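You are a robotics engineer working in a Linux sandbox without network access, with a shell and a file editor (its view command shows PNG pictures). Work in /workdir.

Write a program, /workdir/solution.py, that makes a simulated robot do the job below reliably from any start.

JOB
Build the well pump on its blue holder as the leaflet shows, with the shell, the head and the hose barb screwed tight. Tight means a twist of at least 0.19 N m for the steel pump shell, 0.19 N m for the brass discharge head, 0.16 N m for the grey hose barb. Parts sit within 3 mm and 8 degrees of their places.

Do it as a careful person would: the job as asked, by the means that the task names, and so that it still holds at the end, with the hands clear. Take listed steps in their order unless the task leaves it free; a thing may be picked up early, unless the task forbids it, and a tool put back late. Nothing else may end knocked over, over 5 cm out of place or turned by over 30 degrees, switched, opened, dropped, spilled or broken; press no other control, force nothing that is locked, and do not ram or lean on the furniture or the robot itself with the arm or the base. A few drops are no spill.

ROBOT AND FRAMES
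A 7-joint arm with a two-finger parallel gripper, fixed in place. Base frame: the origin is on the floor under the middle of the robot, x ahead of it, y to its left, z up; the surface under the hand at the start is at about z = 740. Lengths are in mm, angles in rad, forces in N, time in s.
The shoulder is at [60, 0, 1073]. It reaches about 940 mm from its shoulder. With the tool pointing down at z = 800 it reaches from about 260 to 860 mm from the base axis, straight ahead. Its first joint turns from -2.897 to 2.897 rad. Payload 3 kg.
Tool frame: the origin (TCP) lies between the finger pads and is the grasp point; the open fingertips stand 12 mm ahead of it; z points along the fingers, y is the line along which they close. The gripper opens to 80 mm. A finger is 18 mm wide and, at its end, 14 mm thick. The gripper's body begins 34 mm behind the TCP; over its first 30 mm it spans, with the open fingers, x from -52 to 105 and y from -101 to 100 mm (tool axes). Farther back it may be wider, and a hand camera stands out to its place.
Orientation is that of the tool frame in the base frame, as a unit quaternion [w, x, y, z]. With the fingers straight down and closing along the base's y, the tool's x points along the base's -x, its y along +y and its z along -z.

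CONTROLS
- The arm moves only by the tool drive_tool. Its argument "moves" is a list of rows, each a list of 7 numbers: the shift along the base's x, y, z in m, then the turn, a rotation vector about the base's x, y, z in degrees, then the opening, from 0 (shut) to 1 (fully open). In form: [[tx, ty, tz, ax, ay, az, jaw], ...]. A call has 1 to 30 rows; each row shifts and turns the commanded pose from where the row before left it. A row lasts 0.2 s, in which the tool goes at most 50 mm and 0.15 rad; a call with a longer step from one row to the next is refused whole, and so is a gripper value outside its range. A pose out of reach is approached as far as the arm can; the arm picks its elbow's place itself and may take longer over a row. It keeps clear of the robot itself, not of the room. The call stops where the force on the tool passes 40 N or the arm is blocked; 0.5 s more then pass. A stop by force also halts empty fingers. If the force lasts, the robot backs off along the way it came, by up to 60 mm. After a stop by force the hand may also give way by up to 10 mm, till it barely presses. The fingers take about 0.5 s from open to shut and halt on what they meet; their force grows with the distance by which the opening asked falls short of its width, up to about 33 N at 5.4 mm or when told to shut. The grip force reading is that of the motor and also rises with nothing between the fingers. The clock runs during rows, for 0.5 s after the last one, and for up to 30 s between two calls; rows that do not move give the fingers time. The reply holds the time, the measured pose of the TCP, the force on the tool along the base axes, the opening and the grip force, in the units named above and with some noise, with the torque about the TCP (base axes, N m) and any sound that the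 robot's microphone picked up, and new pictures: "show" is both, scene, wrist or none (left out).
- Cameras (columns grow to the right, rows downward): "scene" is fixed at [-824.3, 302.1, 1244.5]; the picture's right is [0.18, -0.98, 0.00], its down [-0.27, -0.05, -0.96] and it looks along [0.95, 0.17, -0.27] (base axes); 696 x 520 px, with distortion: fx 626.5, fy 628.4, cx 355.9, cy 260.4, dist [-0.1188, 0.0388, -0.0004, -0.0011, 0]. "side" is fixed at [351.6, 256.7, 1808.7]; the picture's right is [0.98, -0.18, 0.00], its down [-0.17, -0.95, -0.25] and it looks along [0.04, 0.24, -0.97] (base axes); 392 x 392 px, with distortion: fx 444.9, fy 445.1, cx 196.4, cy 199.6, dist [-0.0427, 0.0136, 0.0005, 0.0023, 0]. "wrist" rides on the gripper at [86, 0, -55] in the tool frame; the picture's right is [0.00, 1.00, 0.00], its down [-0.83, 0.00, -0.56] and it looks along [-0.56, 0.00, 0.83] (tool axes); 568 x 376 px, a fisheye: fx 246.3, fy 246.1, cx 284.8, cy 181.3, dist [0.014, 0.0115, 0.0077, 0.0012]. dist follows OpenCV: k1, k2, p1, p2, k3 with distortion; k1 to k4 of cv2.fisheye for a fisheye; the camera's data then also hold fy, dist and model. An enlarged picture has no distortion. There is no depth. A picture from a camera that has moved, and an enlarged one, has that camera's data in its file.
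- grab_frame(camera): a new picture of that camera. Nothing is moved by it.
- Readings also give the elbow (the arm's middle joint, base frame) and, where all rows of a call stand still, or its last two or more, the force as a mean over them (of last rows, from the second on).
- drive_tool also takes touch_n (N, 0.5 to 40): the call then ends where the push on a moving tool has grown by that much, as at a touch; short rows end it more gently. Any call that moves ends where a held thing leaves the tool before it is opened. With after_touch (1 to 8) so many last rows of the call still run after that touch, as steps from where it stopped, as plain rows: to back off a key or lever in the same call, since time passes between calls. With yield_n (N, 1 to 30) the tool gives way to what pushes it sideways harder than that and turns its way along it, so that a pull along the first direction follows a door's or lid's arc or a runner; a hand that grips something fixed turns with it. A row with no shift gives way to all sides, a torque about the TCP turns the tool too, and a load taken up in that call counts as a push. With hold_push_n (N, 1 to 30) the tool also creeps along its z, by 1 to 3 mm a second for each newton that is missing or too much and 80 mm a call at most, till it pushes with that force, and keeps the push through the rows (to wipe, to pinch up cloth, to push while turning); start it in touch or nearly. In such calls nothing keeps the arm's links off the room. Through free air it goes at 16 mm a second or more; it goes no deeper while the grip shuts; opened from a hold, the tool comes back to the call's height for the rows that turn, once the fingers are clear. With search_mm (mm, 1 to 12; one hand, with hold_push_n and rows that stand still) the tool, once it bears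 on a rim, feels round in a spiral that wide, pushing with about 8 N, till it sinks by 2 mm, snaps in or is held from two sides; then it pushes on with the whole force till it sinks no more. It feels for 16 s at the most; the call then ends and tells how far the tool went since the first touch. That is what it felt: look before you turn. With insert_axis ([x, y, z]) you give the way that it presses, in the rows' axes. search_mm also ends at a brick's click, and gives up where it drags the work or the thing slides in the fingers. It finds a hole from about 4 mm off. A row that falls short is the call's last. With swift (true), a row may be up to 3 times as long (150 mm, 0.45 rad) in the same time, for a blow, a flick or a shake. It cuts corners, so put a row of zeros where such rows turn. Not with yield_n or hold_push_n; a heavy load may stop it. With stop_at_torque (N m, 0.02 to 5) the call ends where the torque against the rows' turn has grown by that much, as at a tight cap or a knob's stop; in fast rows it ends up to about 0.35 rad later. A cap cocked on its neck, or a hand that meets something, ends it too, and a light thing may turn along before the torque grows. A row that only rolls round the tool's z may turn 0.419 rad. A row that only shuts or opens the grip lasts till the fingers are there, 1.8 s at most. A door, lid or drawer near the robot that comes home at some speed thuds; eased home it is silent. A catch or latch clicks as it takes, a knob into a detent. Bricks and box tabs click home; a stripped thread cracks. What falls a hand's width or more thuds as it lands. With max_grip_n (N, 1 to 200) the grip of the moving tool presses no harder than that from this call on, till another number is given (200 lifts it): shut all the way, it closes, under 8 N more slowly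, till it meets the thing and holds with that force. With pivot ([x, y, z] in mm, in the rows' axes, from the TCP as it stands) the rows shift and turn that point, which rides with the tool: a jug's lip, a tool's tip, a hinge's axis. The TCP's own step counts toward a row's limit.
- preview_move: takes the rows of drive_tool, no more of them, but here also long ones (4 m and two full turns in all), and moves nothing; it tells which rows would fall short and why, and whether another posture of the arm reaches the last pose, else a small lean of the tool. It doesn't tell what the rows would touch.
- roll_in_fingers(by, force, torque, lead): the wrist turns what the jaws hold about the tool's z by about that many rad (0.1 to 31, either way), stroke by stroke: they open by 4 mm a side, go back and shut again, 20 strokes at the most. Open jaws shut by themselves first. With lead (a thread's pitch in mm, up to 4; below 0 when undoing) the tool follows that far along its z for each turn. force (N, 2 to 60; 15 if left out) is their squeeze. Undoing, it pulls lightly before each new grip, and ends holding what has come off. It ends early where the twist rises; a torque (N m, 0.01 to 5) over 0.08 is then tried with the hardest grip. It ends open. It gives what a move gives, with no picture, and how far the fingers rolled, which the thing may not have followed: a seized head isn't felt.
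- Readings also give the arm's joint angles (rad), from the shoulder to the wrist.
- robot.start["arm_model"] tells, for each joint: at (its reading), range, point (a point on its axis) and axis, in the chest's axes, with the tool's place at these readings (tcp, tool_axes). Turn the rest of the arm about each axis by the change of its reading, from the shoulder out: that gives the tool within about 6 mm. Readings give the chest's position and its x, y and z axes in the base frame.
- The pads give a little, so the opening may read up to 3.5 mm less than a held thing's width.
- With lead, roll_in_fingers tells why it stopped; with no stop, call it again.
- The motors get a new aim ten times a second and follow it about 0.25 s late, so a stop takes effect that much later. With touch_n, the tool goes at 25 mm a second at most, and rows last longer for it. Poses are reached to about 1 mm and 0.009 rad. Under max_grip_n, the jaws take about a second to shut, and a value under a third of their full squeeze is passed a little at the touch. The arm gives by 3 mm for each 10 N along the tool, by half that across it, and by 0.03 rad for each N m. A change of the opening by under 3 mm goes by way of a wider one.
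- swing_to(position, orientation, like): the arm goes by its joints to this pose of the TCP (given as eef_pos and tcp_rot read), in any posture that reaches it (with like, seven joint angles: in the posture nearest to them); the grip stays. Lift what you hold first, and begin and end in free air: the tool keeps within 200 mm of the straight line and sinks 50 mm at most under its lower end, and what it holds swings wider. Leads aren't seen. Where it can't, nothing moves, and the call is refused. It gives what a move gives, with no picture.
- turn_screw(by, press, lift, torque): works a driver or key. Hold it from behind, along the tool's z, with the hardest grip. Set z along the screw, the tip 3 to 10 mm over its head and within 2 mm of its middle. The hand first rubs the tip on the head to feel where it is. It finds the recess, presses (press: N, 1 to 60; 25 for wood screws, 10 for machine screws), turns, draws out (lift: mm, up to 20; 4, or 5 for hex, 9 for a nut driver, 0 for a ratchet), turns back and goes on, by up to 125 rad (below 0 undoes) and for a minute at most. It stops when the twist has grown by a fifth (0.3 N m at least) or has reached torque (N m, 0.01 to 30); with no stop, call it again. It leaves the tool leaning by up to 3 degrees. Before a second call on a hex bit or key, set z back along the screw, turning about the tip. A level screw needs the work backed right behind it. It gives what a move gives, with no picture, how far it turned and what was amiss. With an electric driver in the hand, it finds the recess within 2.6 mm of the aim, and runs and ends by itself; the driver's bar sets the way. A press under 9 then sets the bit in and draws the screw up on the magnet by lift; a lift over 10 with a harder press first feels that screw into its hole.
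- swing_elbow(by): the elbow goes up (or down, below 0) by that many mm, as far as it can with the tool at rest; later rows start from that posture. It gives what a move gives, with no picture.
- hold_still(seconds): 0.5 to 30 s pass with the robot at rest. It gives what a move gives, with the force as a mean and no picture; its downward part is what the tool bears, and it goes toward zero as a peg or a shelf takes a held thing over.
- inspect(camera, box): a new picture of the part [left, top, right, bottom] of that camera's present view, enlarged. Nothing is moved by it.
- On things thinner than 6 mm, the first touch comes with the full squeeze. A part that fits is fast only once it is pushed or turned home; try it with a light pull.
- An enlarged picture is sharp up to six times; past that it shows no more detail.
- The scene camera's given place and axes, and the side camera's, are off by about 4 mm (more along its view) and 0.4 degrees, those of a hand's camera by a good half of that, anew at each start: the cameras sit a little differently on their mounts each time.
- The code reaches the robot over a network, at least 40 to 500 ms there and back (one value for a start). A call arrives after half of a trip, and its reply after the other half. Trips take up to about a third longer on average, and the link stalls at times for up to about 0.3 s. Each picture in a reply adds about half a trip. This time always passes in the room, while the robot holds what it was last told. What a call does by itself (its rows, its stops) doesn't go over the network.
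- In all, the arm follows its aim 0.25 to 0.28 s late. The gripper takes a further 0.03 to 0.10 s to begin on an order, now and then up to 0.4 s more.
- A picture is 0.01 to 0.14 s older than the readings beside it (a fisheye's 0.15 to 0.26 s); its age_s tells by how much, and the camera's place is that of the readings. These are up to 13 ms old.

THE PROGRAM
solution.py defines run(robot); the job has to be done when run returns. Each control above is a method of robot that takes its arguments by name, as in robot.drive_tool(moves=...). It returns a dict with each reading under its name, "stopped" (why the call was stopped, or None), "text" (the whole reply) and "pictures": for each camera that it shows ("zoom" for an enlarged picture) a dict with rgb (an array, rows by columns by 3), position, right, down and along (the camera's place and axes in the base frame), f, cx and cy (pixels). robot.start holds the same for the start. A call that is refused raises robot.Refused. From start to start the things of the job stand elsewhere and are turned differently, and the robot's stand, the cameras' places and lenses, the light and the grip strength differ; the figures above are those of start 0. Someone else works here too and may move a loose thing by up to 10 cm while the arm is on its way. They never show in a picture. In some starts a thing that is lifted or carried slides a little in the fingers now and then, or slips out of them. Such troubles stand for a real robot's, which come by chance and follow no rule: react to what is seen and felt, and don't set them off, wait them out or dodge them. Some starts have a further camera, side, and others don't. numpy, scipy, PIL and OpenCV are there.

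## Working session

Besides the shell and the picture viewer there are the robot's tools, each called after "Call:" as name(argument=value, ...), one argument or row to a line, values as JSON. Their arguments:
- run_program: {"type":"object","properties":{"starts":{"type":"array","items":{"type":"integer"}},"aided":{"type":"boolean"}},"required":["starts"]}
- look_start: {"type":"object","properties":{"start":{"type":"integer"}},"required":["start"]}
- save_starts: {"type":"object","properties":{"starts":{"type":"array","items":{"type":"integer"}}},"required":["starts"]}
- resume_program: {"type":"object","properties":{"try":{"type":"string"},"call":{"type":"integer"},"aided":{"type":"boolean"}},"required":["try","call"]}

Start 0 reads:
t: 0.0
eef_pos: [55.7, 412.7, 1174.6]
tcp_rot: [0.0, 0.0, 1.0, 0.0]
ft_force: [-0.3, -0.5, -0.6]
torque: [-0.03, -0.01, 0.0]
opening: 80.2
finger_force: 0.1
joint angles: [1.131, -0.504, 0.37, 2.271, 0.18, 1.349, 1.417]
elbow: [-3.1, -64.1, 1386.9]
chest position: [-0.1, 0.1, 1073.0]
chest axes: [[1.0, 0.0, 0.0], [0.0, 1.0, 0.0], [0.0, 0.0, 1.0]]
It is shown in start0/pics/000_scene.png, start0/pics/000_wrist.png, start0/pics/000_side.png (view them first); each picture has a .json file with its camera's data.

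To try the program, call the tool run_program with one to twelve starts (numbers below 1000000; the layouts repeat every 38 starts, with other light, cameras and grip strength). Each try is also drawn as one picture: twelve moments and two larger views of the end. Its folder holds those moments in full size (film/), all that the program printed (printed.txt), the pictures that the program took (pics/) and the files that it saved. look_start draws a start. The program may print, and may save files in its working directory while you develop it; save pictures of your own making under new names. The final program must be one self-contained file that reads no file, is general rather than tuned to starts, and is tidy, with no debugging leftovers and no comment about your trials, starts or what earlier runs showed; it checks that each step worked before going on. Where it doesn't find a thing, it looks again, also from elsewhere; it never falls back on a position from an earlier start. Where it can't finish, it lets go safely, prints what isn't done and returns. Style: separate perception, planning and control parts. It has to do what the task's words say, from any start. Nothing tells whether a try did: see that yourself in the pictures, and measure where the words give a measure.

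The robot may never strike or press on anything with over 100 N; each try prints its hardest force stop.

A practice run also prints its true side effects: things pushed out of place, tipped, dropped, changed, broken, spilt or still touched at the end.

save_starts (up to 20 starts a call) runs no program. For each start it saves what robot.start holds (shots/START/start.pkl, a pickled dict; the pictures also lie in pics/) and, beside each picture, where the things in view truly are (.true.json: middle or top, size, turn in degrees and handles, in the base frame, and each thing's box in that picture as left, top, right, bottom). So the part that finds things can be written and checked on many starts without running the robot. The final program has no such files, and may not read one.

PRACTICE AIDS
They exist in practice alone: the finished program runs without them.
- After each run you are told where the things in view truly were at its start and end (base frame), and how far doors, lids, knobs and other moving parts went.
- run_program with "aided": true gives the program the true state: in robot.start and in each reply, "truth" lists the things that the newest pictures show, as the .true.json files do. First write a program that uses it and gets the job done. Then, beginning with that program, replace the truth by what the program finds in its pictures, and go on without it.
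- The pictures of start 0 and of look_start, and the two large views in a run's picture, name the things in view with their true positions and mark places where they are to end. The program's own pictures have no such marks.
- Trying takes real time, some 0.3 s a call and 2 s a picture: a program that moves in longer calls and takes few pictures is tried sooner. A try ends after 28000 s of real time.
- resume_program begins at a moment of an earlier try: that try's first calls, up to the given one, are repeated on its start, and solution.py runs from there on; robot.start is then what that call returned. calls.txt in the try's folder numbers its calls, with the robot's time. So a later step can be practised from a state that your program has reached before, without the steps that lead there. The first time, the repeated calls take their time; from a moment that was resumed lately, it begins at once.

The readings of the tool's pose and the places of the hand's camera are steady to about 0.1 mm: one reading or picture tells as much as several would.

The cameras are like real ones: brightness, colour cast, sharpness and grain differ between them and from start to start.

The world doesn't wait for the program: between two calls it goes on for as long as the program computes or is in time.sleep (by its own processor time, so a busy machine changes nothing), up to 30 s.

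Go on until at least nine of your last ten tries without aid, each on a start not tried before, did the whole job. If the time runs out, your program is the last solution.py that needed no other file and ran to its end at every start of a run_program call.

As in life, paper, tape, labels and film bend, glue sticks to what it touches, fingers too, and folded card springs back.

```bash
cd /workdir; ls -laR . | head -50; cat start0/pics/*.json; nproc; python3 --version
```

```text
.:
total 16
drwxr-xr-x  4 agent agent 4096 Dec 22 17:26 .
drwxr-xr-x 22 root  root  4096 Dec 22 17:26 ..
drwxr-xr-x  2 agent agent 4096 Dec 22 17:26 pics
drwxr-xr-x  3 agent agent 4096 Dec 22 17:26 start0

./pics:
total 8
drwxr-xr-x 2 agent agent 4096 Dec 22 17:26 .
drwxr-xr-x 4 agent agent 4096 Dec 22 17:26 ..

./start0:
total 12
drwxr-xr-x 3 agent agent 4096 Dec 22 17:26 .
drwxr-xr-x 4 agent agent 4096 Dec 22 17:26 ..
drwxr-xr-x 2 agent agent 4096 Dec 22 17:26 pics

./start0/pics:
total 972
drwxr-xr-x 2 agent agent   4096 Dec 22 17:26 .
drwxr-xr-x 3 agent agent   4096 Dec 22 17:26 ..
-rw-r--r-- 1 agent agent    276 Jan  1  1970 000_scene.json
-rw-r--r-- 1 agent agent 463074 Jan  1  1970 000_scene.png
-rw-r--r-- 1 agent agent    274 Jan  1  1970 000_side.json
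-rw-r--r-- 1 agent agent 227406 Jan  1  1970 000_side.png
-rw-r--r-- 1 agent agent    269 Jan  1  1970 000_wrist.json
-rw-r--r-- 1 agent agent 277918 Jan  1  1970 000_wrist.png
{"position": [-824.3, 302.1, 1244.5], "right": [0.1797, -0.9837, 0.0], "down": [-0.2664, -0.0487, -0.9626], "along": [0.947, 0.1729, -0.2709], "f": 626.5, "cx": 355.9, "cy": 260.4, "fy": 628.4, "dist": [-0.1188, 0.0388, -0.0004, -0.0011, 0], "model": "radial", "age_s": 0.104}{"position": [351.6, 256.7, 1808.7], "right": [0.9844, -0.1761, 0.0], "down": [-0.1706, -0.9536, -0.2482], "along": [0.0437, 0.2443, -0.9687], "f": 444.9, "cx": 196.4, "cy": 199.6, "fy": 445.1, "dist": [-0.0427, 0.0136, 0.0005, 0.0023, 0], "model": "radial", "age_s": 0.119}{"position": [-29.9, 413.7, 1229.3], "right": [-0.0001, 1.0, -0.0005], "down": [0.8267, 0.0004, 0.5627], "along": [0.5627, -0.0003, -0.8267], "f": 246.3, "cx": 284.8, "cy": 181.3, "fy": 246.1, "dist": [0.014, 0.0115, 0.0077, 0.0012], "model": "fisheye", "age_s": 0.176}2
Python 3.13.15
```

View /workdir/start0/pics/000_scene.png

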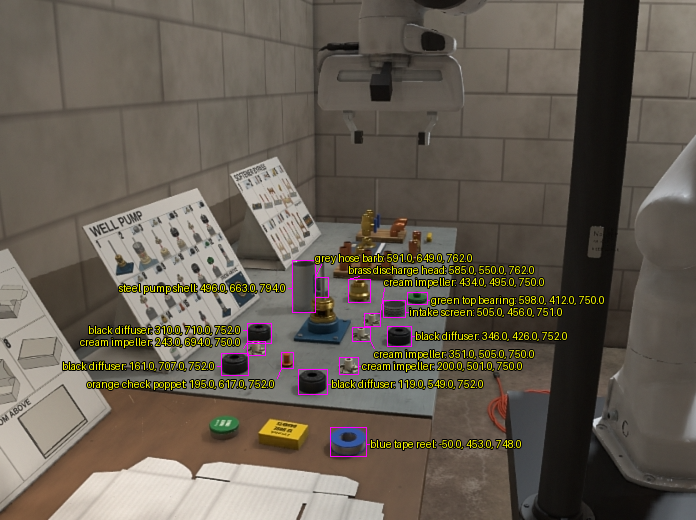

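View /workdir/start0/pics/000_wrist.png

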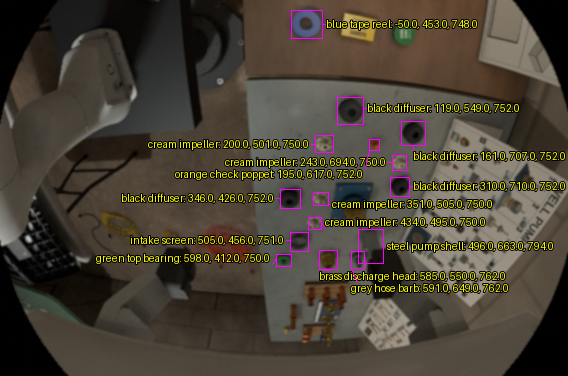

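View /workdir/start0/pics/000_side.png

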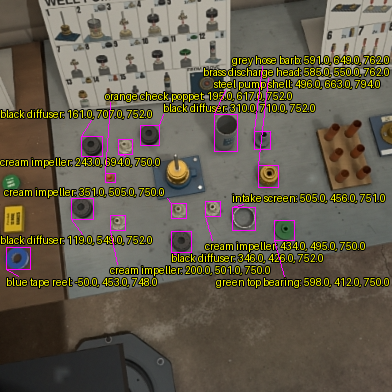

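Call:
save_starts(
  starts=[0,1,2,3,4,5,6,7,8,9,10,11,12,13,14,15,16,17,18,19],
)

```text
shots/0: start.pkl, pics/000_scene.true.json, pics/000_wrist.true.json, pics/000_side.true.json
shots/1: start.pkl, pics/000_scene.true.json, pics/000_wrist.true.json, pics/000_side.true.json
shots/2: start.pkl, pics/000_scene.true.json, pics/000_wrist.true.json, pics/000_side.true.json
shots/3: start.pkl, pics/000_scene.true.json, pics/000_wrist.true.json, pics/000_side.true.json
shots/4: start.pkl, pics/000_scene.true.json, pics/000_wrist.true.json, pics/000_side.true.json
shots/5: start.pkl, pics/000_scene.true.json, pics/000_wrist.true.json, pics/000_side.true.json
shots/6: start.pkl, pics/000_scene.true.json, pics/000_wrist.true.json, pics/000_side.true.json
shots/7: start.pkl, pics/000_scene.true.json, pics/000_wrist.true.json, pics/000_side.true.json
shots/8: start.pkl, pics/000_scene.true.json, pics/000_wrist.true.json, pics/000_side.true.json
shots/9: start.pkl, pics/000_scene.true.json, pics/000_wrist.true.json, pics/000_side.true.json
shots/10: start.pkl, pics/000_scene.true.json, pics/000_wrist.true.json, pics/000_side.true.json
shots/11: start.pkl, pics/000_scene.true.json, pics/000_wrist.true.json, pics/000_side.true.json
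shots/12: start.pkl, pics/000_scene.true.json, pics/000_wrist.true.json, pics/000_side.true.json
shots/13: start.pkl, pics/000_scene.true.json, pics/000_wrist.true.json, pics/000_side.true.json
shots/14: start.pkl, pics/000_scene.true.json, pics/000_wrist.true.json, pics/000_side.true.json
shots/15: start.pkl, pics/000_scene.true.json, pics/000_wrist.true.json, pics/000_side.true.json
shots/16: start.pkl, pics/000_scene.true.json, pics/000_wrist.true.json, pics/000_side.true.json
shots/17: start.pkl, pics/000_scene.true.json, pics/000_wrist.true.json, pics/000_side.true.json
shots/18: start.pkl, pics/000_scene.true.json, pics/000_wrist.true.json, pics/000_side.true.json
shots/19: start.pkl, pics/000_scene.true.json, pics/000_wrist.true.json, pics/000_side.true.json
```

```bash
cd /workdir; ls shots shots/0 shots/0/*; cat shots/0/pics/*scene.true.json; python3 -c "
import pickle
d=pickle.load(open('shots/0/start.pkl','rb'))
for k,v in d.items():
    if k=='pictures':
        for c,p in v.items(): print(c,{a:(b if a!='rgb' else b.shape) for a,b in p.items()})
    else: print(k,v)
"; pip list 2>/dev/null; free -g
```

```text
shots/0/start.pkl

shots:
0
1
10
11
12
13
14
15
16
17
18
19
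2
3
4
5
6
7
8
9

shots/0:
pics
start.pkl

shots/0/pics:
000_scene.json
000_scene.png
000_scene.true.json
000_side.json
000_side.png
000_side.true.json
000_wrist.json
000_wrist.png
000_wrist.true.json
{"time_s": 0.0, "things": [{"name": "intake screen", "centre": [505.0, 456.0, 751.0], "size": [53.0, 53.0, 22.0], "yaw": -171.0, "tilt": 0, "foot_top_z": [740.0, 762.0], "box": [383, 300, 405, 317]}, {"name": "cream impeller", "centre": [351.0, 505.0, 750.0], "size": [36.0, 36.0, 20.0], "yaw": -106.0, "tilt": 0, "foot_top_z": [740.0, 760.0], "box": [352, 327, 370, 341]}, {"name": "black diffuser", "centre": [119.0, 549.0, 752.0], "size": [47.0, 47.0, 24.0], "yaw": 6.0, "tilt": 0, "foot_top_z": [740.0, 764.0], "box": [298, 369, 327, 394]}, {"name": "cream impeller", "centre": [434.0, 495.0, 750.0], "size": [36.0, 36.0, 20.0], "yaw": 140.0, "tilt": 0, "foot_top_z": [740.0, 760.0], "box": [364, 313, 380, 326]}, {"name": "black diffuser", "centre": [346.0, 426.0, 752.0], "size": [47.0, 47.0, 24.0], "yaw": -150.0, "tilt": 0, "foot_top_z": [740.0, 764.0], "box": [387, 326, 411, 346]}, {"name": "cream impeller", "centre": [243.0, 694.0, 750.0], "size": [36.0, 36.0, 20.0], "yaw": -176.0, "tilt": 0, "foot_top_z": [740.0, 760.0], "box": [247, 341, 265, 355]}, {"name": "black diffuser", "centre": [161.0, 707.0, 752.0], "size": [47.0, 47.0, 24.0], "yaw": 1.0, "tilt": 0, "foot_top_z": [740.0, 764.0], "box": [221, 353, 248, 375]}, {"name": "cream impeller", "centre": [200.0, 501.0, 750.0], "size": [36.0, 36.0, 20.0], "yaw": -19.0, "tilt": 0, "foot_top_z": [740.0, 760.0], "box": [339, 357, 358, 374]}, {"name": "black diffuser", "centre": [310.0, 710.0, 752.0], "size": [47.0, 47.0, 24.0], "yaw": 100.0, "tilt": 0, "foot_top_z": [740.0, 764.0], "box": [247, 323, 271, 343]}, {"name": "green top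 bearing", "centre": [598.0, 412.0, 750.0], "size": [47.0, 47.0, 20.0], "yaw": 138.0, "tilt": 0, "foot_top_z": [740.0, 760.0], "box": [407, 292, 427, 304]}, {"name": "orange check poppet", "centre": [195.0, 617.0, 752.0], "size": [21.0, 21.0, 24.0], "yaw": -87.0, "tilt": 0, "foot_top_z": [740.0, 764.0], "box": [281, 352, 293, 368]}, {"name": "steel pump shell", "centre": [496.0, 663.0, 794.0], "size": [53.0, 53.0, 108.0], "yaw": 44.0, "tilt": 0, "foot_top_z": [740.0, 848.0], "box": [292, 260, 315, 312]}, {"name": "brass discharge head", "centre": [585.0, 550.0, 762.0], "size": [51.0, 51.0, 44.0], "yaw": -167.0, "tilt": 0, "foot_top_z": [740.0, 784.0], "box": [348, 279, 370, 302]}, {"name": "grey hose barb", "centre": [591.0, 649.0, 762.0], "size": [39.0, 39.0, 45.0], "yaw": 22.0, "tilt": 0, "foot_top_z": [740.0, 785.0], "box": [315, 277, 328, 297]}, {"name": "blue tape reel", "centre": [-50.0, 453.0, 748.0], "size": [50.0, 50.0, 16.0], "yaw": 0.0, "tilt": 0, "foot_top_z": [740.0, 756.0], "box": [330, 427, 366, 456]}]}stopped None
text t: 0.0
eef_pos: [55.7, 412.7, 1174.6]
tcp_rot: [0.0, 0.0, 1.0, 0.0]
ft_force: [-0.3, -0.5, -0.6]
torque: [-0.03, -0.01, 0.0]
opening: 80.2
finger_force: 0.1
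joint angles: [1.131, -0.504, 0.37, 2.271, 0.18, 1.349, 1.417]
elbow: [-3.1, -64.1, 1386.9]
chest position: [-0.1, 0.1, 1073.0]
chest axes: [[1.0, 0.0, 0.0], [0.0, 1.0, 0.0], [0.0, 0.0, 1.0]]
t 0.0
eef_pos [55.7, 412.7, 1174.6]
tcp_rot [0.0, 0.0, 1.0, 0.0]
ft_force [-0.3, -0.5, -0.6]
torque [-0.03, -0.01, 0.0]
opening 80.2
finger_force 0.1
joint angles [1.131, -0.504, 0.37, 2.271, 0.18, 1.349, 1.417]
elbow [-3.1, -64.1, 1386.9]
chest position [-0.1, 0.1, 1073.0]
chest axes [[1.0, 0.0, 0.0], [0.0, 1.0, 0.0], [0.0, 0.0, 1.0]]
scene {'position': array([-824.3,  302.1, 1244.5]), 'right': array([ 0.1797, -0.9837,  0.    ]), 'down': array([-0.2664, -0.0487, -0.9626]), 'along': array([ 0.947 ,  0.1729, -0.2709]), 'f': 626.5, 'cx': 355.9, 'cy': 260.4, 'fy': 628.4, 'dist': array([-0.1188,  0.0388, -0.0004, -0.0011,  0.    ]), 'model': 'radial', 'age_s': 0.104, 'rgb': (520, 696, 3)}
wrist {'position': array([ -29.9,  413.7, 1229.3]), 'right': array([-1.e-04,  1.e+00, -5.e-04]), 'down': array([8.267e-01, 4.000e-04, 5.627e-01]), 'along': array([ 5.627e-01, -3.000e-04, -8.267e-01]), 'f': 246.3, 'cx': 284.8, 'cy': 181.3, 'fy': 246.1, 'dist': array([0.014 , 0.0115, 0.0077, 0.0012]), 'model': 'fisheye', 'age_s': 0.176, 'rgb': (376, 568, 3)}
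side {'position': array([ 351.6,  256.7, 1808.7]), 'right': array([ 0.9844, -0.1761,  0.    ]), 'down': array([-0.1706, -0.9536, -0.2482]), 'along': array([ 0.0437,  0.2443, -0.9687]), 'f': 444.9, 'cx': 196.4, 'cy': 199.6, 'fy': 445.1, 'dist': array([-0.0427,  0.0136,  0.0005,  0.0023,  0.    ]), 'model': 'radial', 'age_s': 0.119, 'rgb': (392, 392, 3)}
arm_model {'at': [1.13028, -0.5037, 0.36914, 2.27102, 0.17942, 1.34931, 1.41703], 'range': [[-2.86234, 2.86234], [-1.72788, 1.72788], [-2.86234, 2.86234], [0.10472, 3.03687], [-2.86234, 2.86234], [-0.57596, 3.12414], [-3.64774, 2.07694]], 'point': [[60.0, 0.0, 0.0], [60.0, 0.0, 0.0], [-5.0, -138.0, 276.8], [-3.2, -64.3, 313.9], [42.3, 325.8, 308.5], [42.3, 325.8, 308.5], [55.8, 412.7, 201.5]], 'axis': [[0.0, 0.0, 1.0], [-0.9045, 0.4265, 0.0], [-0.2058, -0.4366, 0.8758], [-0.9783, 0.1119, -0.1742], [0.1494, 0.964, -0.2201], [-0.9882, 0.1532, -0.0001], [0.0001, -0.0005, -1.0]], 'slides': [False, False, False, False, False, False, False], 'tcp': [55.8, 412.6, 101.5], 'tool_axes': [[-1.0, 0.0001, -0.0001], [0.0001, 1.0, -0.0005], [0.0001, -0.0005, -1.0]]}
               total        used        free      shared  buff/cache   available
Mem:               3           0           3           0           0           3
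Swap:              0           0           0
```

```bash
cd /workdir; python3 -c "
import json,pickle,numpy as np
for s in range(20):
    d=pickle.load(open(f'shots/{s}/start.pkl','rb'))
    print(s,d['eef_pos'],d['tcp_rot'],d['joint angles'],list(d['pictures']), d['chest position'])
    for c,p in d['pictures'].items(): print('   ',c,p['position'],p['along'],p['f'],p['rgb'].shape)
"
python3 - <<'E'
from PIL import Image
for cam in ['scene','wrist','side']:
    ims=[Image.open(f'/workdir/shots/{s}/pics/000_{cam}.png') for s in range(12)]
    w,h=ims[0].size
    M=Image.new('RGB',(w*3,h*4)) if cam!='side' else Image.new('RGB',(w*4,h*3))
    n=3 if cam!='side' else 4
    for i,im in enumerate(ims): M.paste(im.resize((w,h)),((i%n)*w,(i//n)*h))
    M.save(f'/tmp/m_{cam}.png')
E
python3 -c "import cv2,scipy,numpy;print(cv2.__version__,scipy.__version__,numpy.__version__)"; python3 -c "import torch"; python3 -c "import sklearn"; which gcc g++
```

```text
0 [55.7, 412.7, 1174.6] [0.0, 0.0, 1.0, 0.0] [1.131, -0.504, 0.37, 2.271, 0.18, 1.349, 1.417] ['scene', 'wrist', 'side'] [-0.1, 0.1, 1073.0]
    scene [-824.3  302.1 1244.5] [ 0.947   0.1729 -0.2709] 626.5 (520, 696, 3)
    wrist [ -29.9  413.7 1229.3] [ 5.627e-01 -3.000e-04 -8.267e-01] 246.3 (376, 568, 3)
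    side [ 351.6  256.7 1808.7] [ 0.0437  0.2443 -0.9687] 444.9 (392, 392, 3)
1 [157.5, 350.3, 1128.8] [0.0, 0.0, 1.0, 0.0] [1.286, -0.614, 0.01, 2.506, 0.007, 1.25, 1.293] ['scene', 'wrist', 'side'] [0.1, -0.0, 1072.9]
    scene [ 531.3 -596.1 1176.1] [ 0.0248  0.9643 -0.2637] 571.5 (520, 696, 3)
    wrist [  73.2  350.  1183.6] [ 5.622e-01  3.000e-04 -8.269e-01] 246.3 (376, 568, 3)
    side [ 257.7   80.8 2181.1] [ 0.226   0.1613 -0.9607] 500.6 (392, 392, 3)
2 [157.8, 498.0, 1094.6] [0.0, 0.0, 1.0, 0.0] [1.351, -0.138, 0.026, 2.166, 0.003, 1.114, 1.374] ['scene', 'wrist', 'side'] [0.0, -0.0, 1072.9]
    scene [-562.9  171.  1306.4] [ 0.8172  0.3393 -0.4659] 613.5 (520, 696, 3)
    wrist [  72.5  498.3 1149.1] [ 5.613e-01 -5.000e-04 -8.276e-01] 246.3 (376, 568, 3)
    side [ 425.6  176.3 1824.9] [-0.0879  0.2292 -0.9694] 407.0 (392, 392, 3)
3 [250.5, -380.0, 1191.9] [0.0, 0.0, 1.0, 0.0] [-1.072, -0.426, -0.03, 2.199, -0.012, 1.368, -1.094] ['scene', 'wrist', 'side'] [0.1, -0.3, 1073.1]
    scene [-640.  -681.6 1231.4] [ 0.9238  0.2041 -0.324 ] 588.5 (520, 696, 3)
    wrist [ 165.6 -381.  1246.5] [ 5.618e-01 -5.000e-04 -8.272e-01] 246.3 (376, 568, 3)
    side [-123.  -558.8 1787.5] [ 0.341   0.0398 -0.9392] 403.4 (392, 392, 3)
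4 [305.3, 331.9, 1184.9] [0.0, 0.0, 1.0, 0.0] [0.885, -0.466, 0.04, 2.25, 0.019, 1.358, 0.918] ['scene', 'wrist', 'side'] [0.1, -0.2, 1073.1]
    scene [ 989.8  266.1 1292.5] [-0.863   0.3167 -0.3935] 565.8 (520, 696, 3)
    wrist [ 219.9  332.5 1239.5] [ 0.5625 -0.0011 -0.8267] 246.3 (376, 568, 3)
    side [9.0000e-01 3.8720e+02 1.8258e+03] [ 0.2098  0.2218 -0.9522] 447.6 (392, 392, 3)
5 [369.1, -120.0, 1170.7] [0.0, 0.0, 1.0, 0.0] [-0.246, -0.733, -0.093, 2.475, -0.063, 1.398, -0.305] ['scene', 'wrist', 'side'] [0.1, 0.1, 1073.1]
    scene [1033.1 -996.9 1261.8] [-0.3519  0.8955 -0.2725] 626.5 (520, 696, 3)
    wrist [ 282.5 -120.9 1225.5] [ 0.5627  0.0018 -0.8266] 246.3 (376, 568, 3)
    side [ 493.6  -95.5 1827.7] [ 0.0878  0.1503 -0.9847] 416.8 (392, 392, 3)
6 [259.4, 410.0, 1155.6] [0.0, 0.0, 1.0, 0.0] [1.199, -0.328, -0.072, 2.201, -0.024, 1.267, 1.138] ['scene', 'wrist', 'side'] [-0.1, 0.1, 1073.2]
    scene [-319.1  424.5 1224.2] [ 0.9044 -0.1597 -0.3958] 578.1 (520, 696, 3)
    wrist [ 175.   409.9 1210.2] [ 5.631e-01  5.000e-04 -8.264e-01] 246.3 (376, 568, 3)
    side [ 386.1  234.3 1820.5] [ 0.1436  0.078  -0.9866] 439.3 (392, 392, 3)
7 [-9.9, 399.6, 1191.8] [0.0, 0.0, 1.0, 0.0] [1.042, -0.59, 0.545, 2.239, 0.295, 1.429, 1.466] ['scene', 'wrist', 'side'] [0.1, -0.0, 1073.0]
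    scene [1035.2  178.9 1144.1] [-0.8758  0.4109 -0.2532] 553.2 (520, 696, 3)
    wrist [ -95.4  400.5 1246.5] [ 5.610e-01 -2.000e-04 -8.278e-01] 246.3 (376, 568, 3)
    side [ 437.7  267.8 1781.3] [-0.2417  0.2885 -0.9265] 369.3 (392, 392, 3)
8 [496.7, -179.6, 1163.1] [0.0, 0.0, 1.0, 0.0] [-0.108, -0.288, -0.251, 2.135, -0.073, 1.286, -0.33] ['scene', 'wrist', 'side'] [0.2, -0.2, 1072.7]
    scene [-191.2  347.1 1297.9] [ 0.8497 -0.3106 -0.426 ] 533.1 (520, 696, 3)
    wrist [ 409.8 -179.1 1217.8] [ 5.619e-01  1.000e-04 -8.272e-01] 246.3 (376, 568, 3)
    side [ 536.2  -44.9 1852.7] [ 0.0225  0.1155 -0.9931] 330.2 (392, 392, 3)
9 [289.0, 444.9, 1173.1] [0.0, 0.0, 1.0, 0.0] [1.066, -0.194, 0.028, 2.025, 0.005, 1.311, 1.091] ['scene', 'wrist', 'side'] [-0.0, -0.1, 1073.1]
    scene [ 989.  -189.9 1240.8] [-0.6169  0.7163 -0.3262] 602.3 (520, 696, 3)
    wrist [ 204.2  444.3 1227.9] [ 5.612e-01  4.000e-04 -8.277e-01] 246.3 (376, 568, 3)
    side [ 600.4  261.5 1826.7] [-0.164   0.1809 -0.9697] 411.8 (392, 392, 3)
10 [401.8, 83.9, 1117.1] [0.0, 0.0, 1.0, 0.0] [0.208, -0.651, 0.028, 2.56, 0.017, 1.23, 0.223] ['scene', 'wrist', 'side'] [-0.0, 0.0, 1072.9]
    scene [1013.4 -149.9 1117. ] [-0.7215  0.6697 -0.176 ] 601.1 (520, 696, 3)
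    wrist [ 316.6   85.4 1171.8] [ 0.5629  0.0009 -0.8265] 246.3 (376, 568, 3)
    side [ 278.   143.6 1827. ] [ 0.0694  0.3447 -0.9361] 458.4 (392, 392, 3)
11 [-85.5, 477.7, 1178.0] [0.0, 0.0, 1.0, 0.0] [1.229, -0.241, 0.574, 2.014, 0.133, 1.332, 1.759] ['scene', 'wrist', 'side'] [-0.0, -0.1, 1072.8]
    scene [-793.5  -23.9 1358.2] [ 0.7544  0.5272 -0.3911] 626.5 (520, 696, 3)
    wrist [-170.3  476.7 1233.1] [ 0.562   0.0009 -0.8271] 246.3 (376, 568, 3)
    side [ 150.2  630.9 1841.1] [ 0.0681 -0.039  -0.9969] 365.1 (392, 392, 3)
12 [299.7, 432.6, 1107.0] [0.0, 0.0, 1.0, 0.0] [1.04, -0.185, 0.023, 2.183, 0.005, 1.141, 1.061] ['scene', 'wrist', 'side'] [0.0, -0.1, 1073.2]
    scene [-418.   514.  1125.5] [ 0.9263 -0.2978 -0.2307] 561.4 (520, 696, 3)
    wrist [ 214.2  431.5 1161.7] [ 5.625e-01 -8.000e-04 -8.269e-01] 246.3 (376, 568, 3)
    side [ 342.4 -134.6 2186.3] [ 0.0632  0.2643 -0.9624] 500.6 (392, 392, 3)
13 [-87.7, 497.2, 1184.9] [0.0, 0.0, 1.0, 0.0] [0.942, -0.215, 0.836, 1.93, 0.161, 1.358, 1.733] ['scene', 'wrist', 'side'] [0.1, 0.0, 1073.1]
    scene [-537.2  111.6 1234.7] [ 0.8361  0.4309 -0.3396] 567.9 (520, 696, 3)
    wrist [-172.4  498.  1239.8] [ 0.563  -0.0011 -0.8265] 246.3 (376, 568, 3)
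    side [ 257.8  313.5 1826.1] [-0.0787  0.1757 -0.9813] 365.7 (392, 392, 3)
14 [382.7, 396.0, 1115.9] [0.0, 0.0, 1.0, 0.0] [0.885, -0.141, 0.002, 2.114, 0.0, 1.168, 0.887] ['scene', 'wrist', 'side'] [-0.2, 0.0, 1072.8]
    scene [-534.4  205.3 1188.7] [ 0.8898  0.3593 -0.2815] 585.3 (520, 696, 3)
    wrist [ 295.9  395.9 1170.7] [ 5.615e-01  5.000e-04 -8.274e-01] 246.3 (376, 568, 3)
    side [ 417.8  701.6 1795.6] [-0.115  -0.2248 -0.9676] 435.3 (392, 392, 3)
15 [389.2, 26.0, 1141.0] [0.0, 0.0, 1.0, 0.0] [0.098, -0.735, -0.016, 2.553, -0.01, 1.321, 0.089] ['scene', 'wrist', 'side'] [-0.0, -0.1, 1073.0]
    scene [ 848.2 -645.5 1271.4] [-0.2164  0.8918 -0.3974] 535.7 (520, 696, 3)
    wrist [ 304.4   25.4 1195.9] [ 5.637e-01 -2.000e-04 -8.259e-01] 246.3 (376, 568, 3)
    side [ 495.5   71.2 1815.4] [ 0.1607  0.061  -0.9851] 411.1 (392, 392, 3)
16 [415.0, 335.9, 1123.4] [0.0, 0.0, 1.0, 0.0] [0.737, -0.213, 0.019, 2.171, 0.005, 1.183, 0.754] ['scene', 'wrist', 'side'] [-0.1, -0.1, 1072.8]
    scene [-526.9  954.4 1316.4] [ 0.8104 -0.3794 -0.4464] 537.4 (520, 696, 3)
    wrist [ 329.   336.7 1178.3] [ 5.607e-01  2.000e-04 -8.280e-01] 246.3 (376, 568, 3)
    side [-132.9  524.2 1824.8] [ 0.3464  0.0867 -0.9341] 366.3 (392, 392, 3)
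17 [477.6, 84.6, 1133.6] [0.0, 0.0, 1.0, 0.0] [0.18, -0.412, 0.019, 2.334, 0.009, 1.218, 0.194] ['scene', 'wrist', 'side'] [0.2, 0.0, 1072.9]
    scene [-291.6  475.8 1332.8] [ 0.8381 -0.2567 -0.4814] 513.7 (520, 696, 3)
    wrist [ 391.1   84.1 1188.6] [ 5.626e-01  5.000e-04 -8.267e-01] 246.3 (376, 568, 3)
    side [ 625.3  244.1 1862.7] [-0.1723  0.0224 -0.9848] 333.0 (392, 392, 3)
18 [153.8, 370.9, 1176.6] [0.0, 0.0, 1.0, 0.0] [1.267, -0.56, 0.045, 2.346, 0.024, 1.358, 1.3] ['scene', 'wrist', 'side'] [-0.1, -0.1, 1073.0]
    scene [ 912.   -86.4 1258.7] [-0.6543  0.6501 -0.3862] 534.4 (520, 696, 3)
    wrist [  67.9  371.7 1231.3] [ 0.5631  0.0015 -0.8263] 246.3 (376, 568, 3)
    side [ 529.4  231.1 1773. ] [-0.1964  0.2791 -0.94  ] 420.9 (392, 392, 3)
19 [449.2, 198.3, 1162.9] [0.0, 0.0, 1.0, 0.0] [0.436, -0.387, 0.03, 2.239, 0.012, 1.292, 0.461] ['scene', 'wrist', 'side'] [0.0, -0.0, 1072.9]
    scene [ 846.4  -80.8 1211.8] [-0.6884  0.6641 -0.2917] 601.1 (520, 696, 3)
    wrist [ 363.3  197.1 1217.7] [ 5.616e-01  2.000e-04 -8.275e-01] 246.3 (376, 568, 3)
    side [ 248.7  338.1 1859.4] [ 0.0017  0.1637 -0.9865] 412.3 (392, 392, 3)
4.12.0 1.16.1 2.3.5Traceback (most recent call last):
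  File "<string>", line 1, in <module>
    import torch
ModuleNotFoundError: No module named 'torch'
Traceback (most recent call last):
  File "<string>", line 1, in <module>
    import sklearn
ModuleNotFoundError: No module named 'sklearn'
which: no gcc in (/usr/local/sbin:/usr/local/bin:/usr/sbin:/usr/bin:/sbin:/bin)
which: no g++ in (/usr/local/sbin:/usr/local/bin:/usr/sbin:/usr/bin:/sbin:/bin)
```

View /tmp/m_scene.png

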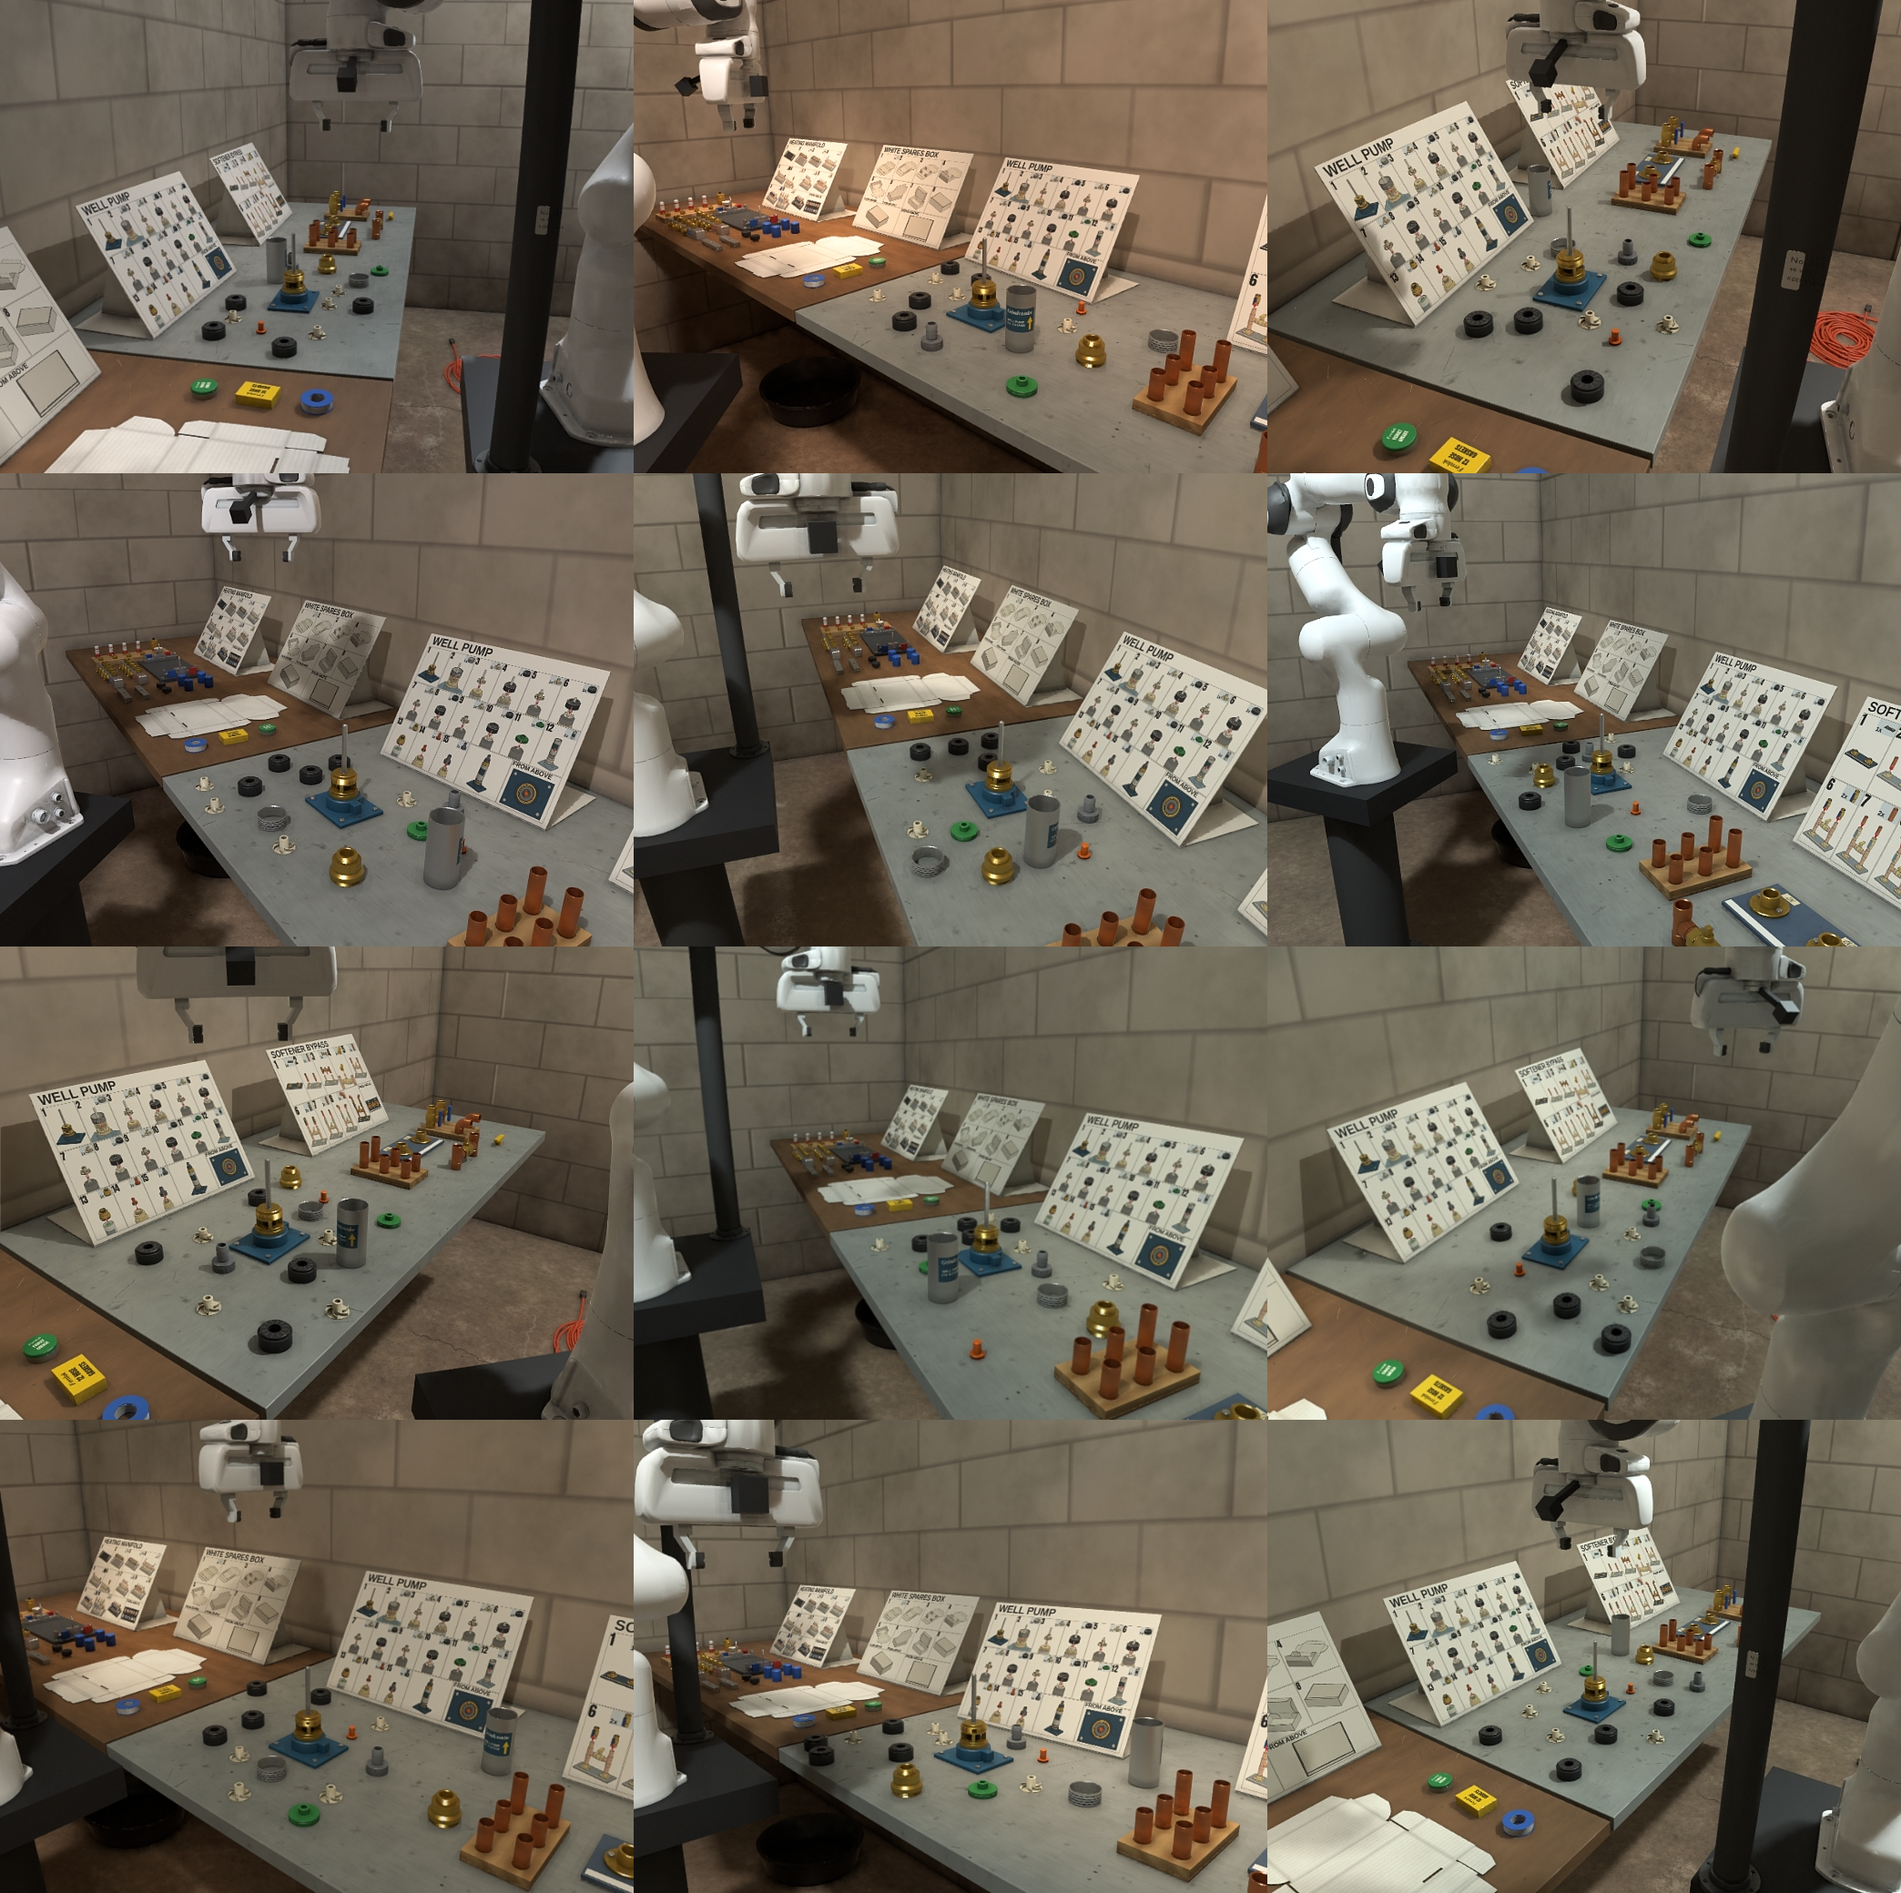

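View /tmp/m_wrist.png

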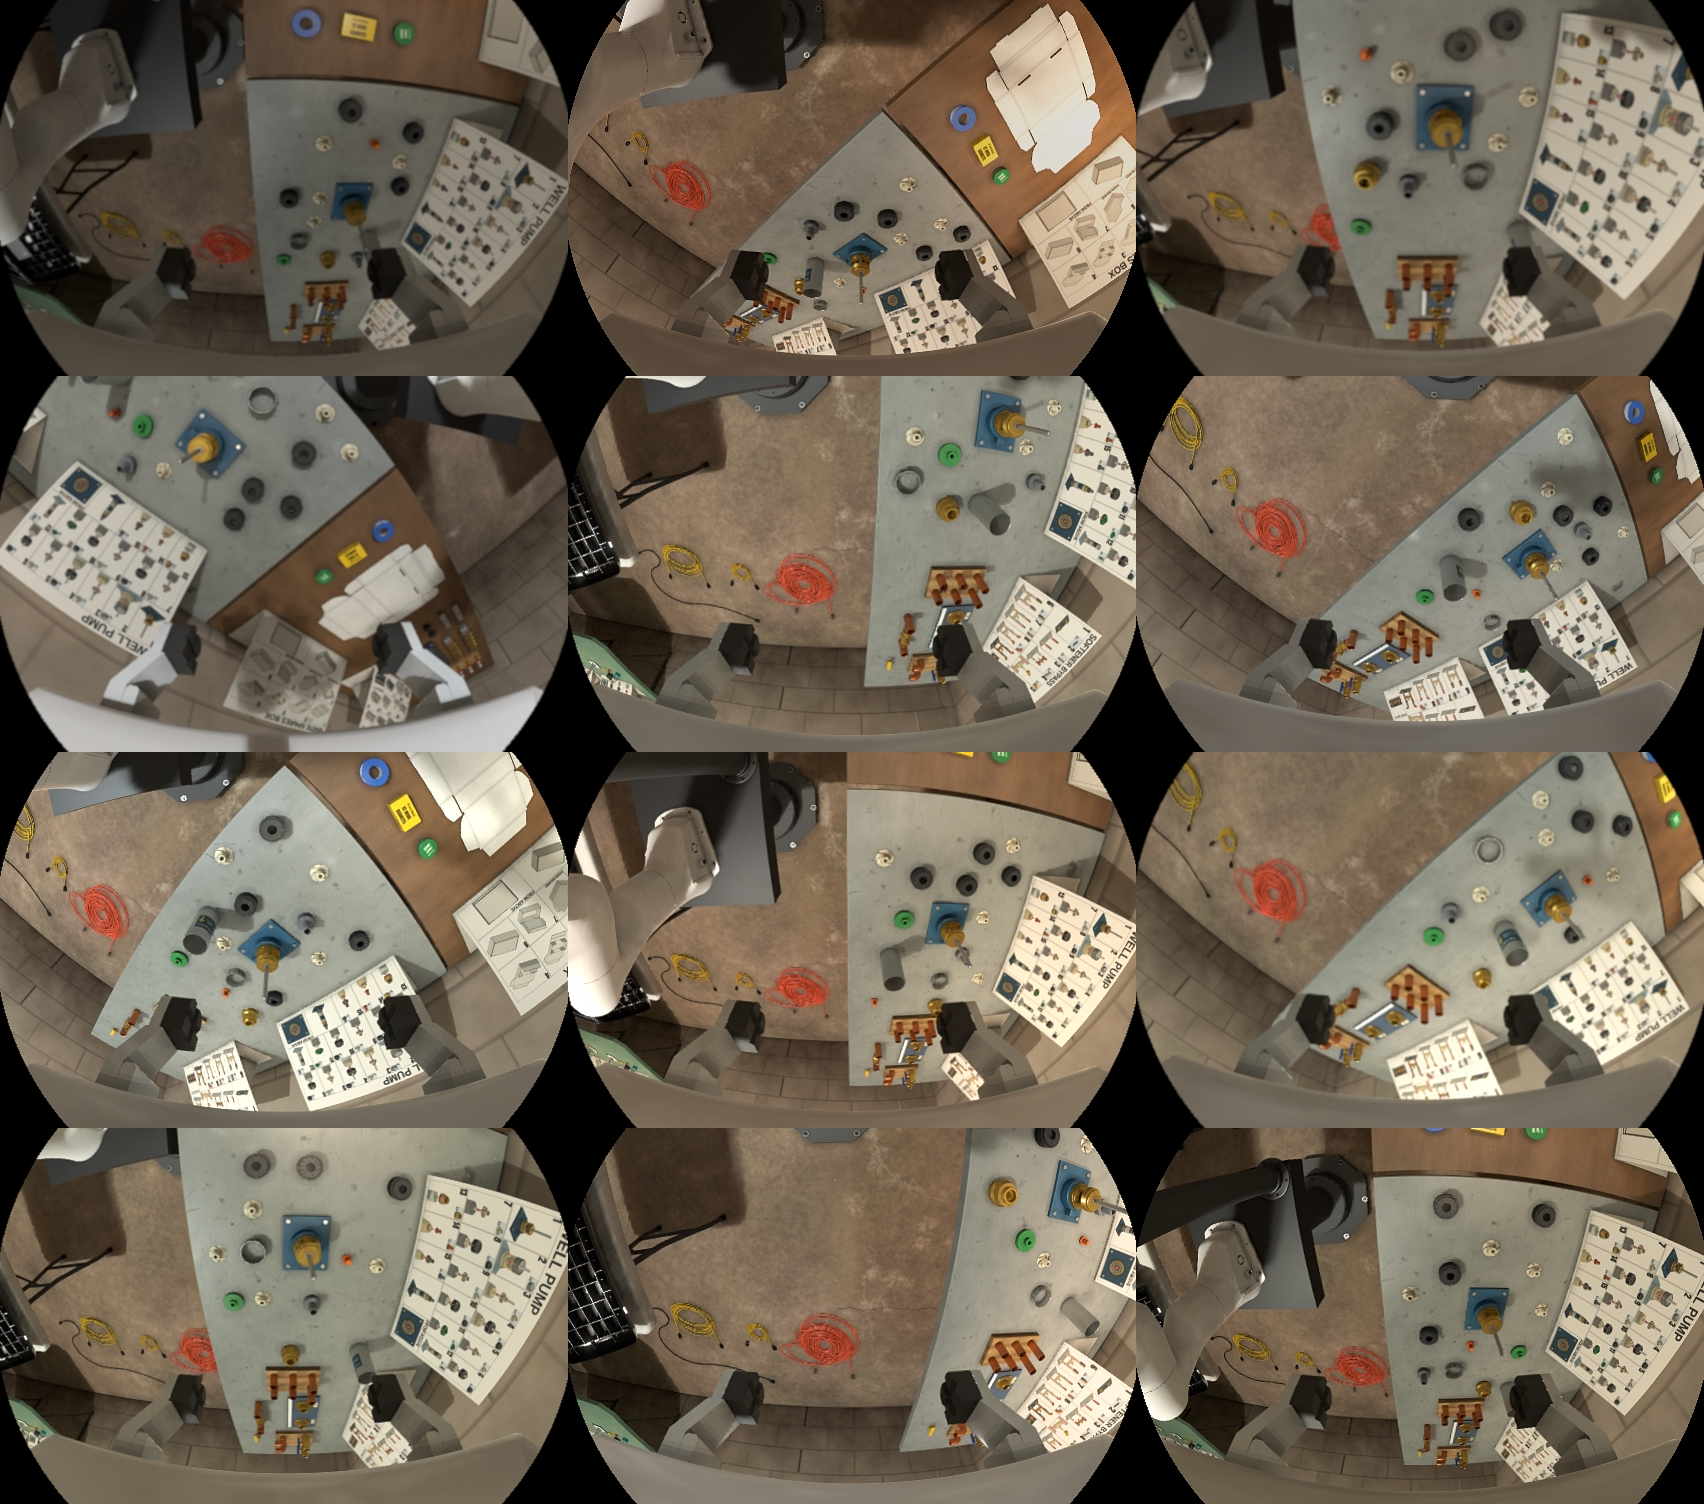

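```bash
cd /workdir; cat > solution.py <<'E'
import numpy as np, pickle
def run(robot):
    print([k for k in dir(robot) if not k.startswith('_')])
    print(robot.start.get('truth'))
    # start 10
    for box in ([385,195,635,385],[390,200,510,290],[490,205,610,295],[390,280,510,370],[490,290,610,380],[320,265,440,395],[170,320,330,440],[260,370,450,460],[420,310,600,440]):
        r=robot.inspect(camera='scene',box=box)
        print({k:(v if k!='rgb' else v.shape) for k,v in r['pictures']['zoom'].items()}, r['text'])
    r=robot.inspect(camera='wrist',box=[440,20,560,110])
    print({k:(v if k!='rgb' else v.shape) for k,v in r['pictures']['zoom'].items()}, r['text'])
E
```

```text
(no output)
```

Call:
run_program(
  starts=[10],
  aided=true,
)

```text
start 10: the program ran to its end; ended at 1 s after 10 calls; force stops 0; side effects: none; picture: runs/002_start10/film.png
truly, at the start (base frame, mm): intake screen middle [564.0, 541.0, 751.0], turned -106.0 degrees; cream impeller middle [142.0, 591.0, 750.0], turned 176.0 degrees; black diffuser middle [62.0, 346.0, 752.0], turned 171.0 degrees; cream impeller middle [475.0, 516.0, 750.0], turned 20.0 degrees; black diffuser middle [134.0, 318.0, 752.0], turned 179.0 degrees; cream impeller middle [72.0, 427.0, 750.0], turned -60.0 degrees; black diffuser middle [75.0, 527.0, 752.0], turned 45.0 degrees; cream impeller middle [203.0, 561.0, 750.0], turned 72.0 degrees; black diffuser middle [217.0, 442.0, 752.0], turned -87.0 degrees; green top bearing middle [434.0, 443.0, 750.0], turned -3.0 degrees; orange check poppet middle [411.0, 627.0, 752.0], turned 16.0 degrees; steel pump shell middle [595.0, 672.0, 794.0], turned 157.0 degrees; brass discharge head middle [347.0, 356.0, 762.0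], turned -176.0 degrees; grey hose barb middle [323.0, 652.0, 762.0], turned -142.0 degrees
truly, at the end (base frame, mm): intake screen middle [564.0, 541.0, 751.0], turned -106.0 degrees; cream impeller middle [142.0, 591.0, 750.0], turned 176.0 degrees; black diffuser middle [62.0, 346.0, 752.0], turned 171.0 degrees; cream impeller middle [475.0, 516.0, 750.0], turned 20.0 degrees; black diffuser middle [134.0, 318.0, 752.0], turned 179.0 degrees; cream impeller middle [72.0, 427.0, 750.0], turned -60.0 degrees; black diffuser middle [75.0, 527.0, 752.0], turned 45.0 degrees; cream impeller middle [203.0, 561.0, 750.0], turned 72.0 degrees; black diffuser middle [217.0, 442.0, 752.0], turned -87.0 degrees; green top bearing middle [434.0, 443.0, 750.0], turned -3.0 degrees; orange check poppet middle [411.0, 627.0, 752.0], turned 16.0 degrees; steel pump shell middle [595.0, 672.0, 794.0], turned 157.0 degrees; brass discharge head middle [347.0, 356.0, 762.0], turned -176.0 degrees; grey hose barb middle [323.0, 652.0, 762.0], turned -142.0 degrees
_s': 0.122, 'rgb': (517, 696, 3)} 5.71 times; it has an f, cx and cy of its own
{'position': array([1013.4, -149.9, 1117. ]), 'right': array([0.6803, 0.7329, 0.    ]), 'down': array([ 0.129 , -0.1197, -0.9844]), 'along': array([-0.7215,  0.6697, -0.176 ]), 'f': 3344.6, 'cx': -751.5, 'cy': 317.2, 'age_s': 0.123, 'rgb': (517, 696, 3)} 5.56 times; it has an f, cx and cy of its own
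{'position': array([1013.4, -149.9, 1117. ]), 'right': array([0.6803, 0.7329, 0.    ]), 'down': array([ 0.129 , -0.1197, -0.9844]), 'along': array([-0.7215,  0.6697, -0.176 ]), 'f': 3413.9, 'cx': -192.1, 'cy': -111.2, 'age_s': 0.133, 'rgb': (517, 696, 3)} 5.68 times; it has an f, cx and cy of its own
{'position': array([1013.4, -149.9, 1117. ]), 'right': array([0.6803, 0.7329, 0.    ]), 'down': array([ 0.129 , -0.1197, -0.9844]), 'along': array([-0.7215,  0.6697, -0.176 ]), 'f': 3317.1, 'cx': -745.3, 'cy': -161.6, 'age_s': 0.11, 'rgb': (517, 696, 3)} 5.52 times; it has an f, cx and cy of its own
{'position': array([1013.4, -149.9, 1117. ]), 'right': array([0.6803, 0.7329, 0.    ]), 'down': array([ 0.129 , -0.1197, -0.9844]), 'along': array([-0.7215,  0.6697, -0.176 ]), 'f': 2376.9, 'cx': 251.4, 'cy': -18.2, 'age_s': 0.121, 'rgb': (517, 696, 3)} 3.95 times; it has an f, cx and cy of its own
{'position': array([1013.4, -149.9, 1117. ]), 'right': array([0.6803, 0.7329, 0.    ]), 'down': array([ 0.129 , -0.1197, -0.9844]), 'along': array([-0.7215,  0.6697, -0.176 ]), 'f': 2518.5, 'cx': 799.8, 'cy': -249.3, 'age_s': 0.108, 'rgb': (517, 696, 3)} 4.19 times; it has an f, cx and cy of its own
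{'position': array([1013.4, -149.9, 1117. ]), 'right': array([0.6803, 0.7329, 0.    ]), 'down': array([ 0.129 , -0.1197, -0.9844]), 'along': array([-0.7215,  0.6697, -0.176 ]), 'f': 2167.3, 'cx': 350.7, 'cy': -304.2, 'age_s': 0.108, 'rgb': (517, 696, 3)} 3.61 times; it has an f, cx and cy of its own
{'position': array([1013.4, -149.9, 1117. ]), 'right': array([0.6803, 0.7329, 0.    ]), 'down': array([ 0.129 , -0.1197, -0.9844]), 'along': array([-0.7215,  0.6697, -0.176 ]), 'f': 2228.2, 'cx': -238.2, 'cy': -175.8, 'age_s': 0.118, 'rgb': (517, 696, 3)} 3.71 times; it has an f, cx and cy of its own
{'position': array([ 316.6,   85.4, 1171.8]), 'right': array([1.0e-04, 1.0e+00, 1.2e-03]), 'down': array([ 8.265e-01, -7.000e-04,  5.630e-01]), 'along': array([ 0.563 ,  0.0009, -0.8265]), 'f': 315.2, 'cx': -108.0, 'cy': 675.7, 'age_s': 0.214, 'rgb': (568, 568, 3)} 1.28 times; it has an f, cx and cy of its own
```

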